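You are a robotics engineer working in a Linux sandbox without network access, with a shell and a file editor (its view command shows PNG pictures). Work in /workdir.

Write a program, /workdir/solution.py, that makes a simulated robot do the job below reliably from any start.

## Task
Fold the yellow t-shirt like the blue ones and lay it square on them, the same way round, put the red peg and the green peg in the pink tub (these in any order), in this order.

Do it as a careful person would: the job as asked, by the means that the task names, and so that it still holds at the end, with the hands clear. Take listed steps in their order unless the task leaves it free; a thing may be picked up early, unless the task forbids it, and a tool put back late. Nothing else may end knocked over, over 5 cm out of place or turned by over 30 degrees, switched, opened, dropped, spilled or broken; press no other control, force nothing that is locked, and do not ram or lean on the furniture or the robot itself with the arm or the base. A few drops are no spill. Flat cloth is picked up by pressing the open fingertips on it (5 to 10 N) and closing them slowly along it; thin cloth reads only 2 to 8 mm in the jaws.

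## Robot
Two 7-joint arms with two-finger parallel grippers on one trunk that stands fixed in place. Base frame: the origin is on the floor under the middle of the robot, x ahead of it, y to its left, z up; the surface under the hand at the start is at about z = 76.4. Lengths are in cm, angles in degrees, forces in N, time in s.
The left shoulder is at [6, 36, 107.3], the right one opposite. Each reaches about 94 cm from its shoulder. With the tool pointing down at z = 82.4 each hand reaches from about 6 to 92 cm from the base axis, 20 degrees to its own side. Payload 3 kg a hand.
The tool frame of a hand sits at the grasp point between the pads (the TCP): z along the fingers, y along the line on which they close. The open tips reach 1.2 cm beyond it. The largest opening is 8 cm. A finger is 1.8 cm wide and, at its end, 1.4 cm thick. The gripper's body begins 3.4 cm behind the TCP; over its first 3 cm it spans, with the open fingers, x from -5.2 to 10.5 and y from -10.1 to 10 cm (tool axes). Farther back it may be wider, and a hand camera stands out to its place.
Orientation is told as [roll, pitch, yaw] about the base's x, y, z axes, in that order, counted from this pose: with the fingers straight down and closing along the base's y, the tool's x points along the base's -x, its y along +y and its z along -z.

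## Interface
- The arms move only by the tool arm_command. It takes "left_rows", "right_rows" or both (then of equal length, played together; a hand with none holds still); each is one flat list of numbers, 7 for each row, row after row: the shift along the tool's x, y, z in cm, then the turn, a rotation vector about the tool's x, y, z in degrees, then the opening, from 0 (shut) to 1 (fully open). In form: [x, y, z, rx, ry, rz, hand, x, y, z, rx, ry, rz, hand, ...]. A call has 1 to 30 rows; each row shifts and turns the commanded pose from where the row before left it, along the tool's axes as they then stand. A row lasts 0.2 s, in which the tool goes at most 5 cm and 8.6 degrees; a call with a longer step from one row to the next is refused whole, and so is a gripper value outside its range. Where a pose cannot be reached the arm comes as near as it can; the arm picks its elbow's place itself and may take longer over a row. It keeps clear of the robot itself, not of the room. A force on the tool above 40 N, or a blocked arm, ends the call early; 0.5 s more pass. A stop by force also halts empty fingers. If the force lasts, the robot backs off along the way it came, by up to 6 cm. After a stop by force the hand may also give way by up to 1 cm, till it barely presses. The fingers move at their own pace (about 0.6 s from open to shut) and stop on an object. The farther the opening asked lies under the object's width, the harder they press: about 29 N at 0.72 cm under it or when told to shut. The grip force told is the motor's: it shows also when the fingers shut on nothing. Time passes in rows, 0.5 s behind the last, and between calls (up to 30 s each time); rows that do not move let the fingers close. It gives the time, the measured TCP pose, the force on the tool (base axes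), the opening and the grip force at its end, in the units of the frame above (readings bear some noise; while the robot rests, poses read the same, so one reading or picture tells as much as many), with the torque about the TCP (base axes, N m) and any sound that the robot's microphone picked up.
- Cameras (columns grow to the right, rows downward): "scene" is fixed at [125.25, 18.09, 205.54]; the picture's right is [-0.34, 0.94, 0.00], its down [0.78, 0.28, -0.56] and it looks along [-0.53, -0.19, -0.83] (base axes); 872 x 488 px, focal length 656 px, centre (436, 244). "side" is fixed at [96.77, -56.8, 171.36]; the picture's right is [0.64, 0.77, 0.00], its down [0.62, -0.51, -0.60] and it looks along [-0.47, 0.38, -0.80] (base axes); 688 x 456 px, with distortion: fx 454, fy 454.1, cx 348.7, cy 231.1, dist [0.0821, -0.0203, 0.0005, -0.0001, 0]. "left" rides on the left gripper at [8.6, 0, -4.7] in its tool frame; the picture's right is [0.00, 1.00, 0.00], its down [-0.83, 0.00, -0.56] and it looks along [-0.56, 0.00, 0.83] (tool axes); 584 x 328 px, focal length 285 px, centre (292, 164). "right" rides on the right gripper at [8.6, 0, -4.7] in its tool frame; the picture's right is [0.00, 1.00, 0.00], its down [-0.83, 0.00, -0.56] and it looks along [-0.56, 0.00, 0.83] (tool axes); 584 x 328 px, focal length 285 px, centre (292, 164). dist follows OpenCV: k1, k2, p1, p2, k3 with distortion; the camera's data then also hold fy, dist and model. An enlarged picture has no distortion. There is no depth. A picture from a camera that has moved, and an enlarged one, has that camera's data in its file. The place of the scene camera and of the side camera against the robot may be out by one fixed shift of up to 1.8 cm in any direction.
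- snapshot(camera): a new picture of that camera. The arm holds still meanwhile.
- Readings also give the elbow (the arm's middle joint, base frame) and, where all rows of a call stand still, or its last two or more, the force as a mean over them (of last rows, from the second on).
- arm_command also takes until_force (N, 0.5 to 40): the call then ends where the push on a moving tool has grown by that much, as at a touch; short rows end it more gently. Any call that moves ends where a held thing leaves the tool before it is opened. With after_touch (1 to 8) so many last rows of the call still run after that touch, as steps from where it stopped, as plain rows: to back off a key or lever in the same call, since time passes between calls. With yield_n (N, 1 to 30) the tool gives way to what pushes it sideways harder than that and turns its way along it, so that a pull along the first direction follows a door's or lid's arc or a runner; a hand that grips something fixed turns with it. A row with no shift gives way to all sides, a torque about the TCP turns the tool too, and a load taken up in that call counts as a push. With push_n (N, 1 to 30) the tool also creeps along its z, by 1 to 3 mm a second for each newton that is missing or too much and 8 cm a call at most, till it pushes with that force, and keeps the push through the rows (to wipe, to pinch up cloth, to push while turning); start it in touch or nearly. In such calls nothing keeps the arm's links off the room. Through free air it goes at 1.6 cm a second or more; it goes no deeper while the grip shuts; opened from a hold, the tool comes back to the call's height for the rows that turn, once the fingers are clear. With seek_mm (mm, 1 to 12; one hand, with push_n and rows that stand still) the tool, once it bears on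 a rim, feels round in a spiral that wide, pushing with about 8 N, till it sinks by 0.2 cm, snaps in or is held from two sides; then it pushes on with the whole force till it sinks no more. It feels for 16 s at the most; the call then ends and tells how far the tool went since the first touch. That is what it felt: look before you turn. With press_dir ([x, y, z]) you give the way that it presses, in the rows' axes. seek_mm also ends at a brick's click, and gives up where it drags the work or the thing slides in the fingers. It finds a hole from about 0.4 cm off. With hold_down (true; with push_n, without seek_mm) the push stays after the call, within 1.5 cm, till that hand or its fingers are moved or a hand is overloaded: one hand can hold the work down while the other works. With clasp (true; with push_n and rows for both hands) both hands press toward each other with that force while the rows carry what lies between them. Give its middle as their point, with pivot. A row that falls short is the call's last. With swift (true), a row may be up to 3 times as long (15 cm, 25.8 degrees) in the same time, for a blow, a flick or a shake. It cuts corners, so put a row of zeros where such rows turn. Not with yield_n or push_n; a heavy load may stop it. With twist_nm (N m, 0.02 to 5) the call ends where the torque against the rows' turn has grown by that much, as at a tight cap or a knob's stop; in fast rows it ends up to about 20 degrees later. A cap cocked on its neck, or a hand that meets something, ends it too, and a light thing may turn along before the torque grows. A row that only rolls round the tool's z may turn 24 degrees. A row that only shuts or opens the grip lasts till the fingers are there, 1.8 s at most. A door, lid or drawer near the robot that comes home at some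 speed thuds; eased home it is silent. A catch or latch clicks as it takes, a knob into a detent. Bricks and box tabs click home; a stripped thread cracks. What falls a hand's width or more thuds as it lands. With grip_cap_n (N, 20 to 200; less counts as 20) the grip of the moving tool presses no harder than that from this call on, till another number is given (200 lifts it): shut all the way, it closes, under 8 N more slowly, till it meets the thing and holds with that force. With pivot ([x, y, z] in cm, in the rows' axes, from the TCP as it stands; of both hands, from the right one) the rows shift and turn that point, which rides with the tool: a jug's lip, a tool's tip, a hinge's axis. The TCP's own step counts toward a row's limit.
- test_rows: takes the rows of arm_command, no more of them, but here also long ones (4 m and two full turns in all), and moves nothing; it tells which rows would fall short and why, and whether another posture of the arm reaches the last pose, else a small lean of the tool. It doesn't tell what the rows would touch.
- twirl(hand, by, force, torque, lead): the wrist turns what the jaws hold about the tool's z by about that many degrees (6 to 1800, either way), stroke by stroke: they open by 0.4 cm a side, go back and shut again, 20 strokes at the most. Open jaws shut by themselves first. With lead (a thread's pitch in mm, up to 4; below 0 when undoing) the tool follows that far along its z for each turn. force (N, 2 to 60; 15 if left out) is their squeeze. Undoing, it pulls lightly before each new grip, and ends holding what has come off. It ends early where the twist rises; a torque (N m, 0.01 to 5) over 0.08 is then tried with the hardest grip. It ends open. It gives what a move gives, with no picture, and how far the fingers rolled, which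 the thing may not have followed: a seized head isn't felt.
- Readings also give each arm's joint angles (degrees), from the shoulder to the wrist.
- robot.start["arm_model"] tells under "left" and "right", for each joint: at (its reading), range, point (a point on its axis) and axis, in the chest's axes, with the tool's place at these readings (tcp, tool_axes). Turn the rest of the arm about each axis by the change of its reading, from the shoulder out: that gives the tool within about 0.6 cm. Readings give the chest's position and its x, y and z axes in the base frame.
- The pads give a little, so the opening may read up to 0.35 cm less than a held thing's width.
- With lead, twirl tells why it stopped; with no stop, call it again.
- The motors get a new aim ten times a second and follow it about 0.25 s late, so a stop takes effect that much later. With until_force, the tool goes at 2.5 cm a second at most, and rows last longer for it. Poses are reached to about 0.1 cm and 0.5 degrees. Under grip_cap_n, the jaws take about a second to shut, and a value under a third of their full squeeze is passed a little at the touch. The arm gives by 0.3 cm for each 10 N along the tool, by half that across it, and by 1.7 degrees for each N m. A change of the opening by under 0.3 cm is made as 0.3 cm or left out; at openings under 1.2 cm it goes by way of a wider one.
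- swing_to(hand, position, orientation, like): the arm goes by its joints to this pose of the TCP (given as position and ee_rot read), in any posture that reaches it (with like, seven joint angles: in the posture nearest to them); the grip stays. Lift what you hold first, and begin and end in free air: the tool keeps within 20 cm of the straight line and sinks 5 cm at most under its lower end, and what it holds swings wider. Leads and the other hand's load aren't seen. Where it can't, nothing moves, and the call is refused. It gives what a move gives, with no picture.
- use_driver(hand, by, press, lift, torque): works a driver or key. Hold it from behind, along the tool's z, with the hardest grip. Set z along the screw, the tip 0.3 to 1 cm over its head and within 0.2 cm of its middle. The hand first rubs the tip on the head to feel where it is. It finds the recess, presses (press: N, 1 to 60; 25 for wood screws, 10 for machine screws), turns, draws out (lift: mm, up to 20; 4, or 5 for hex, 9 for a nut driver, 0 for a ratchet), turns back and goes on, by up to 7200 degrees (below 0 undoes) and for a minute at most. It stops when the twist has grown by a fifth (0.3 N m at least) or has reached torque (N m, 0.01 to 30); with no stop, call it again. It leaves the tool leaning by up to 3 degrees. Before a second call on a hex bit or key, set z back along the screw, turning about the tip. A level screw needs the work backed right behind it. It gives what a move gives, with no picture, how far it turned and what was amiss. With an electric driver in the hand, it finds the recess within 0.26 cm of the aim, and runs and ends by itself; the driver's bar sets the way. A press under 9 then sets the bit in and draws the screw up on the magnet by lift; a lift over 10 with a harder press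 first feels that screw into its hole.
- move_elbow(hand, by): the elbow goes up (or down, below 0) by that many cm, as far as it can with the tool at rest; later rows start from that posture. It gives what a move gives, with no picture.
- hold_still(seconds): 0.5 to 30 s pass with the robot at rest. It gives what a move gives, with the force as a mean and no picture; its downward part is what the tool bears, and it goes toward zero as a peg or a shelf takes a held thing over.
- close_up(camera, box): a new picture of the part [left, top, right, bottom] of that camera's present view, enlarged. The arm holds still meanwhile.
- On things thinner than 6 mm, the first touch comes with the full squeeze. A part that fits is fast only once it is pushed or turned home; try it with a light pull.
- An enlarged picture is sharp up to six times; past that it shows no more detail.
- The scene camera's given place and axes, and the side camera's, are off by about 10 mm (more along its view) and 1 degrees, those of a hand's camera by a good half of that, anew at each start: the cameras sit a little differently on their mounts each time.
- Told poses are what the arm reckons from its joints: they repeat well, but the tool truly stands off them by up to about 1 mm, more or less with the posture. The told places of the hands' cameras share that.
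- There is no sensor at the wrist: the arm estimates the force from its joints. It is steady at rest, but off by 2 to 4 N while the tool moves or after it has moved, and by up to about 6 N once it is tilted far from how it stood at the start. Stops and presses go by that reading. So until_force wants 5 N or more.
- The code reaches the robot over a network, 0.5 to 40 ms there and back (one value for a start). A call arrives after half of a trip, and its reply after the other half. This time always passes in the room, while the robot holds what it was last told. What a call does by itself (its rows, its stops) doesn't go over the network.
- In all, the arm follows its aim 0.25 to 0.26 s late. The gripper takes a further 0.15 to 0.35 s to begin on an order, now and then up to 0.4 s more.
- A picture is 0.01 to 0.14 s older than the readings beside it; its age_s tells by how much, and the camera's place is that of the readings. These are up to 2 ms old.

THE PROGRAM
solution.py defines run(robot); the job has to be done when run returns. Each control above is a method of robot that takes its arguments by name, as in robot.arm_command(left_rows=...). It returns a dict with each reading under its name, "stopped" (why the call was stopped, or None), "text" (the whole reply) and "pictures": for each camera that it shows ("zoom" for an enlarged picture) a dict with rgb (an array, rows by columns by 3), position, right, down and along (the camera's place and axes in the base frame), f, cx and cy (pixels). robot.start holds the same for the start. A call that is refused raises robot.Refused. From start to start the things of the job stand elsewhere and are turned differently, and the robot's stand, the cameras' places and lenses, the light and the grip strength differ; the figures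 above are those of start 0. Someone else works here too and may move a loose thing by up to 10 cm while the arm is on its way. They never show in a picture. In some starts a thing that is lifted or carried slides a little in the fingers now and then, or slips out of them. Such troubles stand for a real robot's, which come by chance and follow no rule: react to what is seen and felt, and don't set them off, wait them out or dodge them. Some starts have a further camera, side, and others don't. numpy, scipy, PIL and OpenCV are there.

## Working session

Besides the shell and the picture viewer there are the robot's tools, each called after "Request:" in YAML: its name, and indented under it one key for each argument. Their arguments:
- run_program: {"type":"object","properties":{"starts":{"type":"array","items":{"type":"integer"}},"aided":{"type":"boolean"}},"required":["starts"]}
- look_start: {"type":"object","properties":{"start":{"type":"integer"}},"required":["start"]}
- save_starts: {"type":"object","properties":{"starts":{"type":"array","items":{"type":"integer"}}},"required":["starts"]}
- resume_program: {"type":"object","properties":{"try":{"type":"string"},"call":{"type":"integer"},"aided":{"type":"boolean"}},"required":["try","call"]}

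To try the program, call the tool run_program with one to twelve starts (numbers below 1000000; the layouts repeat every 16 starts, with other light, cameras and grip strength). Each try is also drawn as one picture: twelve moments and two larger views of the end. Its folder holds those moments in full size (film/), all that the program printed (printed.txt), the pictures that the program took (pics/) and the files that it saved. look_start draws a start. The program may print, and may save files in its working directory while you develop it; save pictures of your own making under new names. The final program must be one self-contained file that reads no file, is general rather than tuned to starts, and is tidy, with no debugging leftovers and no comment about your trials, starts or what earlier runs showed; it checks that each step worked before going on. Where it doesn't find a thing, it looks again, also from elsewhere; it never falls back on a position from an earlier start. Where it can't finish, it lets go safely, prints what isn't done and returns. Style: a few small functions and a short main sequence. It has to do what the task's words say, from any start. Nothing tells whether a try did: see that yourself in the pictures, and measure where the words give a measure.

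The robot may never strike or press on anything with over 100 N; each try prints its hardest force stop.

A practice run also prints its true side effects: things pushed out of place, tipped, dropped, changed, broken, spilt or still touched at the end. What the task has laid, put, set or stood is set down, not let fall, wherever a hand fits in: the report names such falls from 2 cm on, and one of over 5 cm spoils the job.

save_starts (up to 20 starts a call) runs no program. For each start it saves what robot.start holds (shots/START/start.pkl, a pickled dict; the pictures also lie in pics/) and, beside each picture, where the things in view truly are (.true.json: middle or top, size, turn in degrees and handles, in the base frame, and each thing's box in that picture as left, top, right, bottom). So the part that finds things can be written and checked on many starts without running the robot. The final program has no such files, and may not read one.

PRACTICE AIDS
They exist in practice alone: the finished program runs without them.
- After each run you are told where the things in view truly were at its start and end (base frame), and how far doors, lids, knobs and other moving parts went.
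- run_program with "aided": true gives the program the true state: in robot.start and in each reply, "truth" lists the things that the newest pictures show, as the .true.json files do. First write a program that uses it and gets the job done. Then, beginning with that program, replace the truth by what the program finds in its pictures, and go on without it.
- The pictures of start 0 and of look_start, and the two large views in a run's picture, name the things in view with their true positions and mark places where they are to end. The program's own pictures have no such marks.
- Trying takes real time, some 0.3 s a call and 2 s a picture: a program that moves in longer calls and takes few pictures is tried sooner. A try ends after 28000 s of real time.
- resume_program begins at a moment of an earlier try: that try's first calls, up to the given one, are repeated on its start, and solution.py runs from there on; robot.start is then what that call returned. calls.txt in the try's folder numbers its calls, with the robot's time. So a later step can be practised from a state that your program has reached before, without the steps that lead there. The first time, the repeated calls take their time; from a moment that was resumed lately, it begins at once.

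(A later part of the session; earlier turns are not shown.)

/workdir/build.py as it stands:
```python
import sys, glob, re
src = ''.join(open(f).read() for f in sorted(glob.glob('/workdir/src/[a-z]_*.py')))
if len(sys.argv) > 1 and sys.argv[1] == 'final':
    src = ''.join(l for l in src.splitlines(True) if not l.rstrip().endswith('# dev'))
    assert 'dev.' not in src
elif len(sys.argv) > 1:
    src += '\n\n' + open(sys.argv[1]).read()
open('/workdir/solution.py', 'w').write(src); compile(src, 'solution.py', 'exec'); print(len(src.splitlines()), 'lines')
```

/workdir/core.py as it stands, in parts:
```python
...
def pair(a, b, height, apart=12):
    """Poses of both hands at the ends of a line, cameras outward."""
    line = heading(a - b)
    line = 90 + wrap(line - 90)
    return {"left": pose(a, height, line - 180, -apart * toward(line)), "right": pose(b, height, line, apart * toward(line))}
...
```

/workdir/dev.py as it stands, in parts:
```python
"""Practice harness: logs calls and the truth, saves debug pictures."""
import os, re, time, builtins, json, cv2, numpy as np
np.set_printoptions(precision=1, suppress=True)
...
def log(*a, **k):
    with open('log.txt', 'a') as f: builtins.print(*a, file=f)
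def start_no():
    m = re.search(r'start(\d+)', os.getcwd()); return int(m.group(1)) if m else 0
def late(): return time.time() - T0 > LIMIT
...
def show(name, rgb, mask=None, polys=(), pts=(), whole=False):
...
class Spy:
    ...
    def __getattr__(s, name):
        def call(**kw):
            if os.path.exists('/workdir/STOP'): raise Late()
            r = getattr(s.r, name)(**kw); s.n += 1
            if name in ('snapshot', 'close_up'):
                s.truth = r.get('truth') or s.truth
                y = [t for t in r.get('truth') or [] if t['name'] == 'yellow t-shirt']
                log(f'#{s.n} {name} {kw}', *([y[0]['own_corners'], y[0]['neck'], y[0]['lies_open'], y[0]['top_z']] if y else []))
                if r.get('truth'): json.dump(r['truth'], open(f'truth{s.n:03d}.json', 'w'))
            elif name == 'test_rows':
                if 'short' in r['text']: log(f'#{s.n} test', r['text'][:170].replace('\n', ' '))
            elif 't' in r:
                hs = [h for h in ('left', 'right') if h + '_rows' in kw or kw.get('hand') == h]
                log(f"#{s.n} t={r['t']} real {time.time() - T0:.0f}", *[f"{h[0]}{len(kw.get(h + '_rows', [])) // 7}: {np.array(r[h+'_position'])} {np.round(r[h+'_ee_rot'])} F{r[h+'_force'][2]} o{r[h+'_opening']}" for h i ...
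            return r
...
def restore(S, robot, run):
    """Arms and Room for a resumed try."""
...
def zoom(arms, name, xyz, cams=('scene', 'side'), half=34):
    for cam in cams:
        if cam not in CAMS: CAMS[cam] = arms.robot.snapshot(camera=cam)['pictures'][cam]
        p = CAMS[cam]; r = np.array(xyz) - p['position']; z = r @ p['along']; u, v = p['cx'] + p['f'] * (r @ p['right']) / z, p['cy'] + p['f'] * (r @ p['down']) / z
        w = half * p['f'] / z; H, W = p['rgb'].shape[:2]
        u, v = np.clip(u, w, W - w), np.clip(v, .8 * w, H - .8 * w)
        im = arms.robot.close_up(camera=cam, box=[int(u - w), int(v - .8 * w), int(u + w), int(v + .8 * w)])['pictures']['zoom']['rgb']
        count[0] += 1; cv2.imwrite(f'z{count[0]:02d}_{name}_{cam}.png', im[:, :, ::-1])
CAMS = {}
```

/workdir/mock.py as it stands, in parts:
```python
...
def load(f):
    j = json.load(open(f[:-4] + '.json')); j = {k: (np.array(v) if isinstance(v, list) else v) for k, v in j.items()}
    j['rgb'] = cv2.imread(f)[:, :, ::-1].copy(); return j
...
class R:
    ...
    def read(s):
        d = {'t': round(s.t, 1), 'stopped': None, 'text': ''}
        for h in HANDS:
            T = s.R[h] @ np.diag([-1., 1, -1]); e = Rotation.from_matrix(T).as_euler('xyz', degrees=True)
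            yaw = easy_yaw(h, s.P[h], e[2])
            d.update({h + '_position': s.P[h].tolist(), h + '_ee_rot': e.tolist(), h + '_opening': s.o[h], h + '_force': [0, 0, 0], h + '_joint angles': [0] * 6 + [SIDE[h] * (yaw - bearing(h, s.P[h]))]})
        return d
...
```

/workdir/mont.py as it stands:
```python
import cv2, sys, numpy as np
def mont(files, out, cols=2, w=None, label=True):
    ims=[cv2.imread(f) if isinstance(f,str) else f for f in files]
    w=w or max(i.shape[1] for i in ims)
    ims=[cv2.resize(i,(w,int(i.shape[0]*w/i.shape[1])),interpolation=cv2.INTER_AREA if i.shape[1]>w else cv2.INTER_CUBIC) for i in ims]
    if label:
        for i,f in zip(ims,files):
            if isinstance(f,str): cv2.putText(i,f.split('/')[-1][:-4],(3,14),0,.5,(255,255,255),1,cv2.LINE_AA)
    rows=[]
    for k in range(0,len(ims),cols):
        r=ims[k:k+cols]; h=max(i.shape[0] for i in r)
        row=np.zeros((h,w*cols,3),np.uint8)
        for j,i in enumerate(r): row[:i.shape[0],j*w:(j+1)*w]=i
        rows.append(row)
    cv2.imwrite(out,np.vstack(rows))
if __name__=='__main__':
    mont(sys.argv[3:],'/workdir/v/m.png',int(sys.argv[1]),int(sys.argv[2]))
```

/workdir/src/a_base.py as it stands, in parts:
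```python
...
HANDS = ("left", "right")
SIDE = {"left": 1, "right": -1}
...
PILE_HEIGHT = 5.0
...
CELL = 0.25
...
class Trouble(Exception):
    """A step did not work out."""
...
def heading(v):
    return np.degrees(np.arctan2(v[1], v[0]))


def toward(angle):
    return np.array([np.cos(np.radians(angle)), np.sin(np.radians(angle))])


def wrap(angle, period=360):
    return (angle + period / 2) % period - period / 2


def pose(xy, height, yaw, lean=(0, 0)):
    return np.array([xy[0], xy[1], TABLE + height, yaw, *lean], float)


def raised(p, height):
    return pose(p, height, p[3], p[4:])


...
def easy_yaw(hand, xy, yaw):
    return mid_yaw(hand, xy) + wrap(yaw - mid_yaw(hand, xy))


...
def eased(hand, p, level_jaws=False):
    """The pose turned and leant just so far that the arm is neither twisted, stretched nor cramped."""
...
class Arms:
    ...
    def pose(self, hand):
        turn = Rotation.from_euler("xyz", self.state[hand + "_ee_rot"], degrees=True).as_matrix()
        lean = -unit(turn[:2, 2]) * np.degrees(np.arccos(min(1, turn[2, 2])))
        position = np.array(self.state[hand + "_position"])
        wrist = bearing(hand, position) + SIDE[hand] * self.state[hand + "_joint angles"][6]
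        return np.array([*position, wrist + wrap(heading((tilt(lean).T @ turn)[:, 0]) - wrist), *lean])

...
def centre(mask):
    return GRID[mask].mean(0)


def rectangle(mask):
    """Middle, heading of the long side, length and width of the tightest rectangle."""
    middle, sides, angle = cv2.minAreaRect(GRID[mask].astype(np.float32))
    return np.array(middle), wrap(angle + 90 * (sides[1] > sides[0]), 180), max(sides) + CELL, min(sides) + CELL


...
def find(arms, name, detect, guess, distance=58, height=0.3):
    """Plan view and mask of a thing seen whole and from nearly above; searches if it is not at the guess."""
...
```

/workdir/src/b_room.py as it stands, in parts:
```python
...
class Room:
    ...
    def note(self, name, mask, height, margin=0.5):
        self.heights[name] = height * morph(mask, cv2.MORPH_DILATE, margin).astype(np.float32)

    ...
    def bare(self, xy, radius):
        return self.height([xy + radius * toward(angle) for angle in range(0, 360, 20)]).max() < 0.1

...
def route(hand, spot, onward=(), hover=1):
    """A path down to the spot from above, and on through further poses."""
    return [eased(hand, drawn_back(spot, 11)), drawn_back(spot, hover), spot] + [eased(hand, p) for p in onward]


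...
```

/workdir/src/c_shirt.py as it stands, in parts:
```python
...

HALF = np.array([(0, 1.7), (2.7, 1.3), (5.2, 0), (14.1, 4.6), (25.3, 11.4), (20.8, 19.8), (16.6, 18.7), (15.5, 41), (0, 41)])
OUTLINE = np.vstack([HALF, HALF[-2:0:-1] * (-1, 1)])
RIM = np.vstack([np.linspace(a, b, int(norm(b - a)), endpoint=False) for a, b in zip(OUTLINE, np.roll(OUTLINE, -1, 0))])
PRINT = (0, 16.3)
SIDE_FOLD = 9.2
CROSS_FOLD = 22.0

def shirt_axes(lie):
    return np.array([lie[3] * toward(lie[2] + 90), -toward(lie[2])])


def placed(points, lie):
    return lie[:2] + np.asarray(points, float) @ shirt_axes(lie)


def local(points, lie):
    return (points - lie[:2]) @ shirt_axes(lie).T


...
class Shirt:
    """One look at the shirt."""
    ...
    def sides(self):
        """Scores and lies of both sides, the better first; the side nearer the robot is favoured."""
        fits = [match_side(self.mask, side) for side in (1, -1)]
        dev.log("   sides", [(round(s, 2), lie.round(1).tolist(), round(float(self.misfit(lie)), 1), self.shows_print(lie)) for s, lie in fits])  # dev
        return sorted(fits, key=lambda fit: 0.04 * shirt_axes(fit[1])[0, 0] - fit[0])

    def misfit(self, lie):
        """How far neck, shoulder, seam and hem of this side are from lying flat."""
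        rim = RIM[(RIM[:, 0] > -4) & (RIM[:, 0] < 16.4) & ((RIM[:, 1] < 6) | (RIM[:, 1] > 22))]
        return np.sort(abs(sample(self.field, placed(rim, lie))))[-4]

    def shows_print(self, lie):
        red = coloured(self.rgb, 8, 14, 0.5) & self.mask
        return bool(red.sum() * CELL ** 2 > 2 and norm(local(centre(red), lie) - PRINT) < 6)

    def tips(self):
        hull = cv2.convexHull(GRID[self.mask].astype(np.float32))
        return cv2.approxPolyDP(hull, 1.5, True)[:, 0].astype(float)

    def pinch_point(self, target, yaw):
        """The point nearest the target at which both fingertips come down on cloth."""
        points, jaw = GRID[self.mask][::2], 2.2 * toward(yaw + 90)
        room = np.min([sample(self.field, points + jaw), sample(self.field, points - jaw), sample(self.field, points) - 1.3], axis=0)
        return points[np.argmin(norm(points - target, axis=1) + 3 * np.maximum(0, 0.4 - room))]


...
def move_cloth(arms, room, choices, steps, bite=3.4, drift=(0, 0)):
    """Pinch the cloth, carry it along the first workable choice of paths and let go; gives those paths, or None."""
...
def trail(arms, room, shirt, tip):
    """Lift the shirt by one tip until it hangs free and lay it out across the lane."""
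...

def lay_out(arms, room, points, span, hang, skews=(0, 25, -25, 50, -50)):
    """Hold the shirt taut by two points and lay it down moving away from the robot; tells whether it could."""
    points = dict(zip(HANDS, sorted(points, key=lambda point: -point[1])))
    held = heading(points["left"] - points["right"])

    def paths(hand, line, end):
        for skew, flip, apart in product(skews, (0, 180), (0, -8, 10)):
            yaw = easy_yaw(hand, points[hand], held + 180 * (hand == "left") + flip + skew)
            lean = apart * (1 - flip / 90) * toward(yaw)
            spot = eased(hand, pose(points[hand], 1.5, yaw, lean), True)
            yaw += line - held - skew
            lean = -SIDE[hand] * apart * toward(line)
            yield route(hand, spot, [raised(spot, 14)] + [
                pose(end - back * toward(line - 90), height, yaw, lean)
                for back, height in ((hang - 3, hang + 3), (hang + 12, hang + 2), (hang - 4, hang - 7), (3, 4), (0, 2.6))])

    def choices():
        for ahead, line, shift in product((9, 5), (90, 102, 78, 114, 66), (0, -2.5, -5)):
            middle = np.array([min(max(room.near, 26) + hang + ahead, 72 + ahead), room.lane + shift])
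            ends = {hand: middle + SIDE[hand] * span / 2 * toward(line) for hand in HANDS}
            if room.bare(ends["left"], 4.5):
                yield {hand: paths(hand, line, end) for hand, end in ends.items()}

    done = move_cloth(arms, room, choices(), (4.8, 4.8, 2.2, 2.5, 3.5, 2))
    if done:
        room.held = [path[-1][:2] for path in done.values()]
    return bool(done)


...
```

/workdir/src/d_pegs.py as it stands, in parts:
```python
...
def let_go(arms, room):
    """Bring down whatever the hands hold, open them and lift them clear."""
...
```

View /workdir/v/m.png

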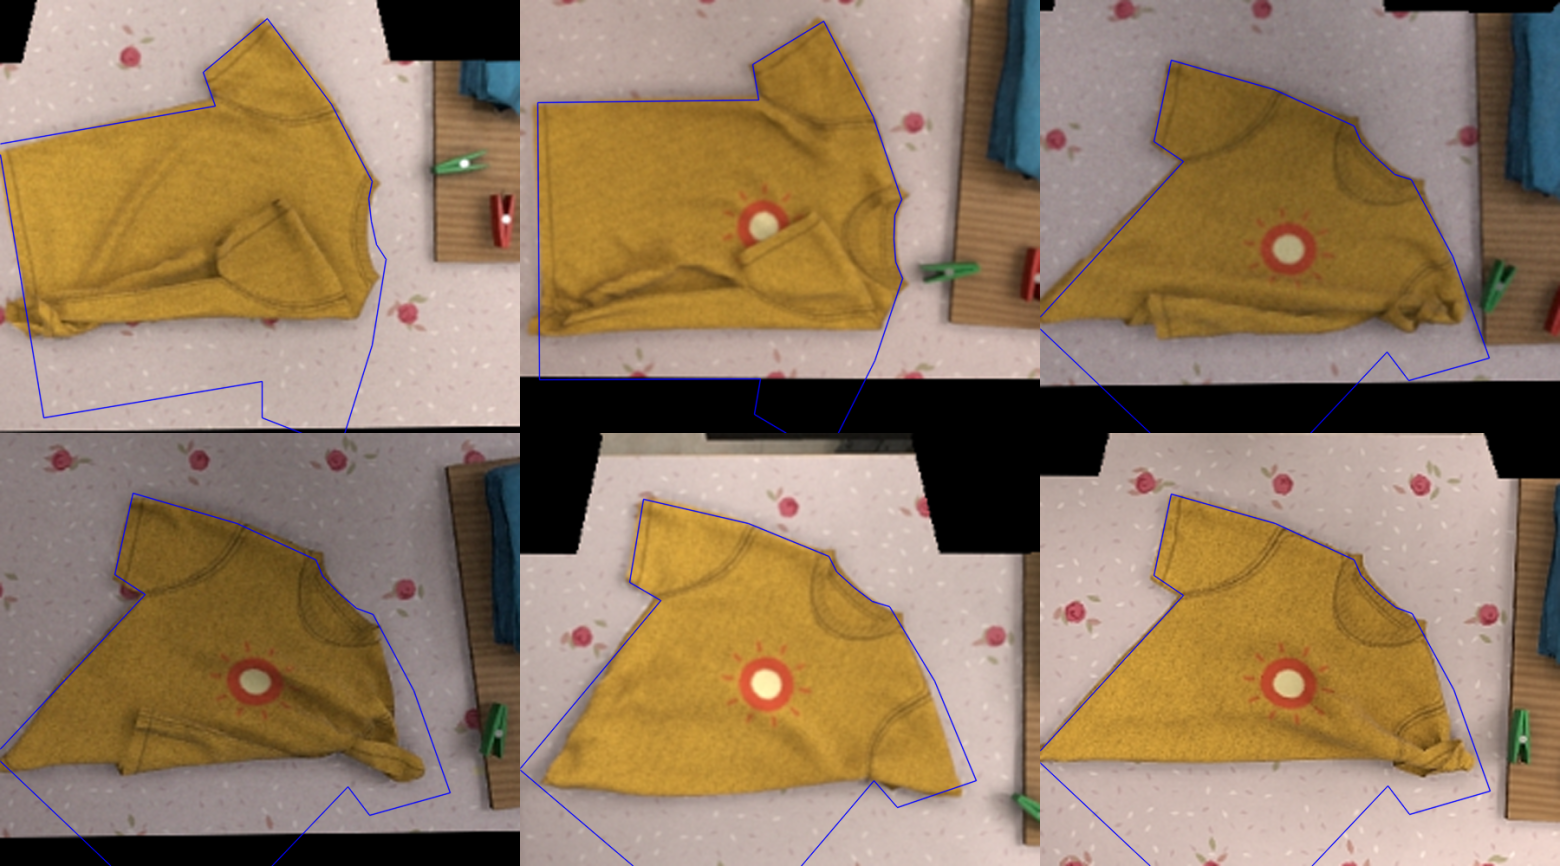

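```bash
cd /workdir && cp -r src src_014 && python3 - <<'E'
s=open('src/c_shirt.py').read()
s=s.replace("HALF = np.array([(0, 1.7), (2.7, 1.3), (5.2, 0), (14.1, 4.6), (25.3, 11.4), (20.8, 19.8), (16.6, 18.7), (15.5, 41), (0, 41)])",
"HALF = np.array([(0, 1.6), (2.7, 1.3), (5.2, 0.1), (14.1, 4), (25.1, 9.7), (20.3, 17.9), (16.1, 17.2), (16, 42.7), (0, 42.7)])")
s=s.replace("PRINT = (0, 16.3)","PRINT = (0, 16)")
head=s[:s.index('def lay_out(')]
tail='''def hang(arms, room, points, span, profile, places, skews=(0,), aparts=(0, -8, 10)):
    """Pinch the shirt at a left and a right point and take it, hanging between the hands, through the profile.

    The profile lists (ahead, height, stretch, step) from a place, which is the middle and the heading of the held line.
    Gives the points at which the shirt was let go, or None if no place is in reach.
    """
    held = heading(points[0] - points[1])

    def paths(hand, middle, line):
        point, out = points[HANDS.index(hand)], SIDE[hand] * toward(line)
        for skew, flip, apart in product(skews, (0, 180) if span > 25 else (0,), aparts):
            yaw = easy_yaw(hand, point, held + 180 * (hand == "left") + flip + skew)
            spot = eased(hand, pose(point, 1.5, yaw, apart * (1 - flip / 90) * toward(yaw)), True)
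            yield route(hand, spot, [raised(spot, 14)] + [
                pose(middle + ahead * toward(line - 90) + out * (span + stretch) / 2, height, yaw + wrap(line - held) - skew, -apart * out)
                for ahead, height, stretch, _ in profile])

    choices = ({hand: paths(hand, *place) for hand in HANDS} for place in places)
    done = move_cloth(arms, room, choices, [4.8] + [step for *_, step in profile])
    return done and [path[-1][:2] for path in done.values()]


def lay_out(arms, room, points, drop, span):
    """Hold the shirt taut by two points and lay it down moving away from the robot; tells whether it could."""
    T = dev.P.get("T", 2.5)  # dev
    profile = [(3 - drop, drop + 3, T, 4.8), (-10 - drop, drop + 2, T, 2.5), (5 - drop, drop - 7, T, 3), (-3, 4, T, 3.5), (0, 2.6, 0.7, 2)]
    places = [(np.array([min(max(room.near, 26) + drop + ahead, 72 + ahead), room.lane + shift]), line)
              for ahead, line, shift in product((7, 3), (90, 102, 78, 114, 66), (0, -2.5, -5))]
    places = [(middle, line) for middle, line in places if room.bare(middle + span / 2 * toward(line), 4.5)]
    ends = hang(arms, room, sorted(points, key=lambda point: -point[1]), span, profile, places, (0, 25, -25, 50, -50))
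    room.held = ends or room.held
    return bool(ends)


def hold_tips(arms, room, shirt, least):
    """Spread the shirt by the two tips farthest apart, other than those it was last held by."""
    for a, b in sorted(combinations(shirt.tips(), 2), key=lambda pair: -norm(pair[0] - pair[1]))[:6]:
        if norm(a - b) > least and not all(any(norm(tip - old) < 9 for old in room.held) for tip in (a, b)):
            points = [shirt.pinch_point(tip, heading(a - b)) for tip in (a, b)]
            dev.show("tips", shirt.rgb, shirt.mask, pts=points)  # dev
            if lay_out(arms, room, points, 30, norm(points[0] - points[1]) - 1):
                return True
    return False


def hold_side(arms, room, shirt, lie):
    """Spread the shirt by a shoulder and the hem corner of the same side."""
    corner = min(shirt.tips(), key=lambda tip: norm(local(tip, lie) - (18, 46)))
    for shoulder in ((12, 5), (9, 3.8), (5.5, 2.8)):
        points = [shirt.pinch_point(target, lie[2]) for target in (placed(shoulder, lie), corner)]
        dev.show("side", shirt.rgb, shirt.mask, [placed(OUTLINE, lie)], points)  # dev
        if lay_out(arms, room, points, 25.5 + shoulder[0], max(norm(points[0] - points[1]), 30)):
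            return True
    return False


def lane_middle(room):
    return np.array([max(room.near, 26) + 23, room.lane])


def spread(arms, room, guess):
    """Work the shirt until it lies face up, collar to the left, with its near side flat; gives that look and lie."""
    trails = 0
    for _ in range(14):
        if dev.late(): break  # dev
        shirt, guess = Shirt(arms, guess), lane_middle(room)
        if abs(shirt.centre[1] - room.lane) > 22:
            tip = min(shirt.tips(), key=lambda tip: abs(tip[1] - room.lane))
        else:
            score, lie = shirt.sides()[0]
            wrong_way = score > 0.72 and lie[3] < 0
            if score > 0.6 and lie[3] > 0 and shirt.misfit(lie) < 2.2 and shirt.shows_print(lie) and shirt_axes(lie)[0, 0] < 0:
                return shirt, lie
            if not wrong_way and (score > 0.72 and hold_side(arms, room, shirt, lie) or hold_tips(arms, room, shirt, 44 if trails < 2 else 36)):
                trails = 0
                continue
            tip = placed(HALF[4], lie) if wrong_way else max(shirt.tips(), key=lambda tip: -tip[1] if trails else norm(tip - shirt.centre))
        dev.show("trail", shirt.rgb, shirt.mask, pts=[tip])  # dev
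        trail(arms, room, shirt, tip)
        room.held, trails = [], trails + 1
    raise Trouble("the t-shirt would not lie flat")


# ---------------------------------------------------------------- folding

def fold_sides(arms, room, shirt, lie):
    """Hang the shirt from one fold line, lay its lower side down and the body back over it; gives place and heading."""
    T, H, A, X = dev.P.get("T", 2.5), dev.P.get("H", 18), dev.P.get("A", 19), dev.P.get("X", 10)  # dev
    points = placed([(X, 4.2), (X, 40.3)], lie)
    dev.show("first", shirt.rgb, shirt.mask, [placed(OUTLINE, lie)], points)  # dev
    profile = [(0, 38.5, T, 4.8), (-6, 37.5, T, 2), (A, H, T, 2.5), (2, 3.8, T, 2), (0, 2.6, 0.7, 1.5)]
    places = [(lane_middle(room) + (ahead, shift) - SIDE_FOLD * toward(line - 90), line)
              for line, ahead, shift in product((60, 72, 84), (0, 4, -4), (0, 2, -3))]
    ends = hang(arms, room, points, norm(points[0] - points[1]), profile, places)
    if not ends:
        raise Trouble("the side folds are out of reach")
    collar = heading(ends[0] - ends[1])
    return np.mean(ends, axis=0) + SIDE_FOLD * toward(collar - 90), collar


def fold_onto_pile(arms, room, guess, collar):
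    """Lift the strip by its middle, so that it hangs doubled, and lay it on the pile collar first."""
    _, pile = find(arms, "blue pile", blue, room.pile, 45, PILE_HEIGHT)
    target, facing, pile_length, pile_width = rectangle(pile)
    facing = wrap(facing, 90)
    shirt = Shirt(arms, guess)
    middle, angle, length, width = rectangle(shirt.mask)
    collar += wrap(angle - collar, 180)
    points = placed([(side * (width / 2 - 2.4), CROSS_FOLD - length / 2) for side in (1, -1)], np.array([*middle, collar, 1]))
    dev.log("   strip", middle, collar, length, width, shirt.mask.sum() * CELL ** 2 / length / width, "pile", target, facing, pile_length, pile_width)  # dev
    dev.show("strip", shirt.rgb, shirt.mask, pts=points)  # dev
    if dev.P.get("stop"): return  # dev
    if abs(length - 43) > 5 or abs(width - 2 * SIDE_FOLD) > 5:
        raise Trouble("the side folds came out crooked")
    top = PILE_HEIGHT + CROSS_FOLD
    profile = [(CROSS_FOLD - 4, top + 4, 0.8, 3), (CROSS_FOLD, top + 1.5, 0.8, 0.8), (2.5, PILE_HEIGHT + 4.2, 0.8, 2), (0, PILE_HEIGHT + 3, 0.3, 1)]
    place = (target - (CROSS_FOLD / 2 - 0.5) * toward(facing), facing + 90)
    if not hang(arms, room, points, width - 4.8, profile, [place], aparts=(10, 15, 19, 4)):
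        raise Trouble("the pile is out of reach")
    rgb, mask = find(arms, "yellow t-shirt", yellow, target, 45, PILE_HEIGHT + 1)
    dev.log("   stacked", rectangle(mask), "pile", rectangle(pile))  # dev
    dev.show("stacked", rgb, mask)  # dev
    dev.zoom(arms, "pile", [*target, 82], half=18)  # dev
    room.note("pile", pile | mask, PILE_HEIGHT + 3)


def fold_shirt(arms, room):
    room.held, guess = [], lane_middle(room) - (0, 35)
    for attempt in range(3):
        try:
            return fold_onto_pile(arms, room, *fold_sides(arms, room, *spread(arms, room, guess)))
        except Trouble as trouble:
            dev.log("TROUBLE", trouble)  # dev
            let_go(arms, room)
            guess = lane_middle(room)
            if dev.late(): break  # dev
    dev.log("SHIRT NOT DONE")  # dev
'''
head=head.replace("CROSS_FOLD = 22.0","CROSS_FOLD = 22.3")
open('src/c_shirt.py','w').write(head+tail)
d=open('dev.py').read()
d=d.replace("F{r[h+'_force'][2]}","F{np.array(r[h+'_force'])}").replace("        if cam not in CAMS:","        if cam == 'side' and not glob.glob(f'/workdir/runs/*_start{start_no()}/pics/000_side.png'): continue\n        if cam not in CAMS:").replace("import os, re,","import glob, os, re,")
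d+='''P = {}
def next_params():
    q = json.load(open('/workdir/queue.json')); P.update(q.pop(0)); json.dump(q, open('/workdir/queue.json', 'w')); log('PARAMS', P)
'''
open('dev.py','w').write(d)
E
cat > x2.py <<'E'
def run(robot):
    robot = dev.Spy(robot); dev.next_params()
    arms, room = dev.restore(globals(), robot, '014')
    fold_onto_pile(arms, room, *fold_sides(arms, room, *spread(arms, room, lane_middle(room))))
E
echo '[{"T":2.5}]' > queue.json; python3 build.py x2.py
```

```text
895 lines
```

Request:
resume_program:
  try: "014_start9"
  call: 72

```text
start 9: the program crashed; ended at 249 s after 28 calls; force stops 0; side effects: child tee is still touched; picture: runs/017_start9/film.png
truly, at the start (base frame, cm): yellow t-shirt middle [37.5, -42.7, 78.6], its own corners (two of the hem, then the upper outer ends) [[32.0, -43.2, 76.7], [38.1, -42.3, 76.6], [38.4, -49.7, 76.5], [37.3, -30.4, 76.6]], the middle of its top edge [43.0, -41.0, 76.6], 22% lying open; red peg middle [62.2, 35.0, 78.0], turned 179.0 degrees; pink tub top [60.5, 46.0, 77.6], turned -90.0 degrees; green peg middle [55.8, 30.2, 78.0], turned 102.0 degrees; right tool box catch middle [63.8, -32.7, 89.6], turned to 0.0 degrees (shut 0.0, open 100.0); peg tub middle [60.5, 46.0, 79.2], turned -90.0 degrees; washing board middle [47.0, 40.0, 76.8], turned -90.0 degrees; folded blue t-shirt middle [39.6, 40.5, 80.3], turned -89.0 degrees; folded blue t-shirt middle [39.5, 39.7, 78.2], turned -91.0 degrees; tool box lid middle [75.0, -43.7, 93.0], turned to -0.0 degrees (shut 0.0, open 105.0); left tool box catch middle [86.2, -32.7, 89.6], turned to 0.0 degrees (shut 0.0, open 100.0); tool box middle [75.0, -44.0, 82.5], turned 180.0 degrees; spray bottle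 trigger middle [96.7, -21.6, 98.9], turned to -0.0 degrees (shut 0.0, open 20.0)
truly, at the end (base frame, cm): yellow t-shirt middle [47.2, 20.1, 87.4], its own corners (two of the hem, then the upper outer ends) [[41.1, 26.3, 76.6], [49.1, 14.5, 77.5], [42.5, 20.1, 82.4], [50.8, 18.6, 83.5]], the middle of its top edge [52.6, 19.5, 77.1], 13% lying open; red peg middle [62.2, 35.0, 78.0], turned 179.0 degrees; pink tub top [60.5, 46.0, 77.6], turned -90.0 degrees; green peg middle [55.8, 30.2, 78.0], turned 102.0 degrees; folded blue t-shirt middle [39.6, 40.5, 80.3], turned -89.0 degrees; folded blue t-shirt middle [39.5, 39.7, 78.2], turned -91.0 degrees; washing board middle [47.0, 40.0, 76.8], turned -90.0 degrees; peg tub middle [60.5, 46.0, 79.2], turned -90.0 degrees
truly, parts that move: right tool box catch turns from 0 (shut) to 100 (open) degrees: 0 at the start, 0 to 0 on the way, 0 at the end; tool box lid turns from 0 (shut) to 105 (open) degrees: -0 at the start, -0 to -0 on the way, -0 at the end; left tool box catch turns from 0 (shut) to 100 (open) degrees: 0 at the start, 0 to 0 on the way, 0 at the end; spray bottle trigger turns from 0 (shut) to 20 (open) degrees: -0 at the start, -0 to -0 on the way, -0 at the end
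Traceback (most recent call last):
  File "solution.py", line 895, in run
    fold_onto_pile(arms, room, *fold_sides(arms, room, *spread(arms, room, lane_middle(room))))
    ~~~~~~~~~~~~~~^^^^^^^^^^^^^^^^^^^^^^^^^^^^^^^^^^^^^^^^^^^^^^^^^^^^^^^^^^^^^^^^^^^^^^^^^^^^^
  File "solution.py", line 757, in fold_onto_pile
    if not hang(arms, room, points, width - 4.8, profile, [place], aparts=(10, 15, 19, 4)):
           ~~~~^^^^^^^^^^^^^^^^^^^^^^^^^^^^^^^^^^^^^^^^^^^^^^^^^^^^^^^^^^^^^^^^^^^^^^^^^^^
  File "solution.py", line 658, in hang
    done = move_cloth(arms, room, choices, [4.8] + [step for *_, step in profile])
  File "solution.py", line 618, in move_cloth
    arms.follow([{**leg, "step": step} for leg, step in zip(onward, steps)])
    ~~~~~~~~~~~^^^^^^^^^^^^^^^^^^^^^^^^^^^^^^^^^^^^^^^^^^^^^^^^^^^^^^^^^^^^^
  File "solution.py", line 188, in follow
    raise Trouble(self.state["stopped"] or "a pose was out of reach")
<run_path>.Trouble: a pose was out of reach
```

```bash
cd /workdir; d=$(ls -d runs/* | tail -1); echo $d; cut -c1-250 $d/log.txt | grep -v snapshot | tail -32; python3 mont.py 4 420 $d/d*.png $d/z*.png
```

```text
runs/017_start9
PARAMS {'T': 2.5}
#1 t=200.7 real 7 l16: [ 36.1  49.8 112.4] [  0.   0. -70.] F[-0.1  0.  -1.4] o7.97 r16: [ 43.8  -0.4 126.2] [ -0.  29. 180.] F[ 0.2 -0.3 -0.4] o7.99  
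   sides [(0.86, [63.7, 22.8, 89.2, 1.0], 0.8, True), (0.73, [47.7, 19.9, 113.3, -1.0], 4.5, False)]
   [d01_first]
   plan (0, 0) [('l', [54.0, 19.0, 78.0, -91.0, 0.0, 0.0], [50.0, 20.0, 79.0, -120.0, 0.0, 0.0]), ('r', [53.0, -17.0, 78.0, 89.0, 0.0, 0.0], [32.0, -12.0, 79.0, 60.0, -0.0, -0.0])]
#4 t=206.1 real 21 l17: [53.6 18.6 79. ] [ -0.  -0. -91.] F[-1.4 -0.5  0.8] o3.43 r17: [ 53.1 -17.4  79. ] [ 0.  0. 89.] F[-0.1 -1.2  0.9] o3.38  
#5 t=213.6 real 75 l17: [53.6 18.7 77.9] [  0.  -0. -91.] F[-1.3  0.1  7.4] o0.32 r17: [ 53.2 -17.4  77.9] [ 0.  0. 89.] F[-0.8 -1.3  7.2] o0.38 {'push_n': 8} 
#6 t=220.2 real 127 l30: [63.4 13.7 90.4] [  -0.   -0. -120.] F[-1.6 -2.6 -0.6] o0.32 r30: [ 44.  -19.7  90.5] [ 0. -0. 60.] F[ 1.4 -0.4  1.6] o0.35  
#7 t=223.1 real 147 l11: [50.1 20.4 78.7] [  -0.   -0. -120.] F[0.1 0.3 0.7] o0.32 r11: [ 31.6 -11.6  78.8] [ 0. -0. 60.] F[-0.3 -2.2  0.8] o0.35  
#9 t=224.2 real 156 l1: [50.1 20.4 78.7] [  -0.   -0. -120.] F[0.2 0.5 0.5] o3.21 r1: [ 31.6 -11.6  78.8] [ 0. -0. 60.] F[-0.4 -2.1  0.5] o3.16  
#10 t=227.5 real 166 l13: [ 36.9  39.7 113.1] [   0.   29. -173.] F[-0.3  0.4 -1.3] o7.97 r13: [ 35.9 -49.9 112.4] [-0.  0. 70.] F[-0.3  0.2  0.1] o7.99  
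#12 t=231.4 real 172 l16: [ 36.   50.  112.5] [  0.   0. -70.] F[-0.5 -2.  -1.1] o7.97 r16: [ 43.7  -0.3 126.1] [  0.  29. 180.] F[ 0.4 -2.9  0.6] o7.99  
   strip [47.5  1.9] 58.97293472290038 44.252723693847656 17.76539421081543 0.8845924950574697 pile [39.4 40.4] 1.5481576919555664 21.19505500793457 18.040800094604492
   [d02_strip]
#14 test right hand would fall short: row 6, 7, 8, 9 (row 6: joint 1 at its end (1 is at the shoulder); short by 23.1 cm and 33.0 degrees; another posture of the arm reaches the l
#15 test right hand would fall short: row 6, 7, 8, 9 (row 6: joint 1 at its end (1 is at the shoulder); short by 22.9 cm and 33.0 degrees; another posture of the arm reaches the l
#16 test right hand would fall short: row 6, 7, 8, 9 (row 6: joint 1 at its end (1 is at the shoulder); short by 23.1 cm and 33.0 degrees; another posture of the arm reaches the l
#17 test right hand would fall short: row 6, 7, 8, 9 (row 6: joint 1 at its end (1 is at the shoulder); short by 22.0 cm and 32.0 degrees; another posture of the arm reaches the l
#18 test right hand would fall short: row 6, 8 (row 6: the arm would meet the other arm; short by 13.2 cm and 19.0 degrees; another posture of the arm reaches the last pose)
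#19 test right hand would fall short: row 6, 7, 8, 9 (row 6: joint 1 at its end (1 is at the shoulder); short by 23.1 cm and 33.0 degrees; another posture of the arm reaches the l
#20 test left hand would fall short: row 3 (row 3: the arm would meet the other arm; short by 8.0 cm and 0.0 degrees; another posture of the arm reaches the last pose)
#21 test right hand would fall short: row 6 (row 6: the arm would meet the other arm; short by 12.3 cm and 18.0 degrees; another posture of the arm reaches the last pose)
#22 test right hand would fall short: row 6, 8, 9 (row 6: the arm would meet the other arm; short by 13.3 cm and 19.0 degrees; another posture of the arm reaches the last pose)
#23 test right hand would fall short: row 6, 7, 8, 9 (row 6: joint 1 at its end (1 is at the shoulder); short by 23.1 cm and 33.0 degrees; another posture of the arm reaches the l
#24 test right hand would fall short: row 6, 7, 8, 9 (row 6: joint 1 at its end (1 is at the shoulder); short by 24.0 cm and 36.0 degrees; no clear posture reaches the last pose f
   plan (2, 2) [('l', [42.0, 5.0, 78.0, -31.0, 16.0, -10.0], [29.0, 47.0, 84.0, -88.0, -3.0, -21.0]), ('r', [53.0, -2.0, 78.0, 149.0, -16.0, 10.0], [29.0, 34.0, 84.0, 92.0, -1.0, 19.0])]
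#26 t=235.2 real 225 l15: [41.5  5.2 78.9] [ -0. -19. -31.] F[-0.3 -0.3  0.1] o3.4 r15: [53.4 -1.7 78.9] [ -0. -19. 149.] F[ 1.2 -1.3  1. ] o3.35  
#27 t=242.7 real 279 l17: [41.9  5.  78.2] [  0. -19. -31.] F[1.4 1.3 7.3] o0.22 r17: [53.1 -1.4 78.2] [ -0. -19. 149.] F[ 0.3 -0.1  6.7] o0.49 {'push_n': 8} 
#28 t=248.8 real 326 l30: [44.2 24.4 97.9] [ -0. -17. -57.] F[-1.4 -0.1 -1.1] o0.22 r30: [49.9 16.2 98.6] [ -1. -17. 121.] F[ 0.7 -0.9 -0.3] o0.46   left hand out of reach, approached as far as the arm can: row 11 (row 11: the arm would meet the othe[ WARN:0@0.024] global loadsave.cpp:275 findDecoder imread_('runs/017_start9/z*.png'): can't open/read file: check file path/integrity
Traceback (most recent call last):
  File "/workdir/mont.py", line 17, in <module>
    mont(sys.argv[3:],'/workdir/v/m.png',int(sys.argv[1]),int(sys.argv[2]))
    ~~~~^^^^^^^^^^^^^^^^^^^^^^^^^^^^^^^^^^^^^^^^^^^^^^^^^^^^^^^^^^^^^^^^^^^
  File "/workdir/mont.py", line 5, in mont
    ims=[cv2.resize(i,(w,int(i.shape[0]*w/i.shape[1])),interpolation=cv2.INTER_AREA if i.shape[1]>w else cv2.INTER_CUBIC) for i in ims]
                             ^^^^^^^
AttributeError: 'NoneType' object has no attribute 'shape'
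```

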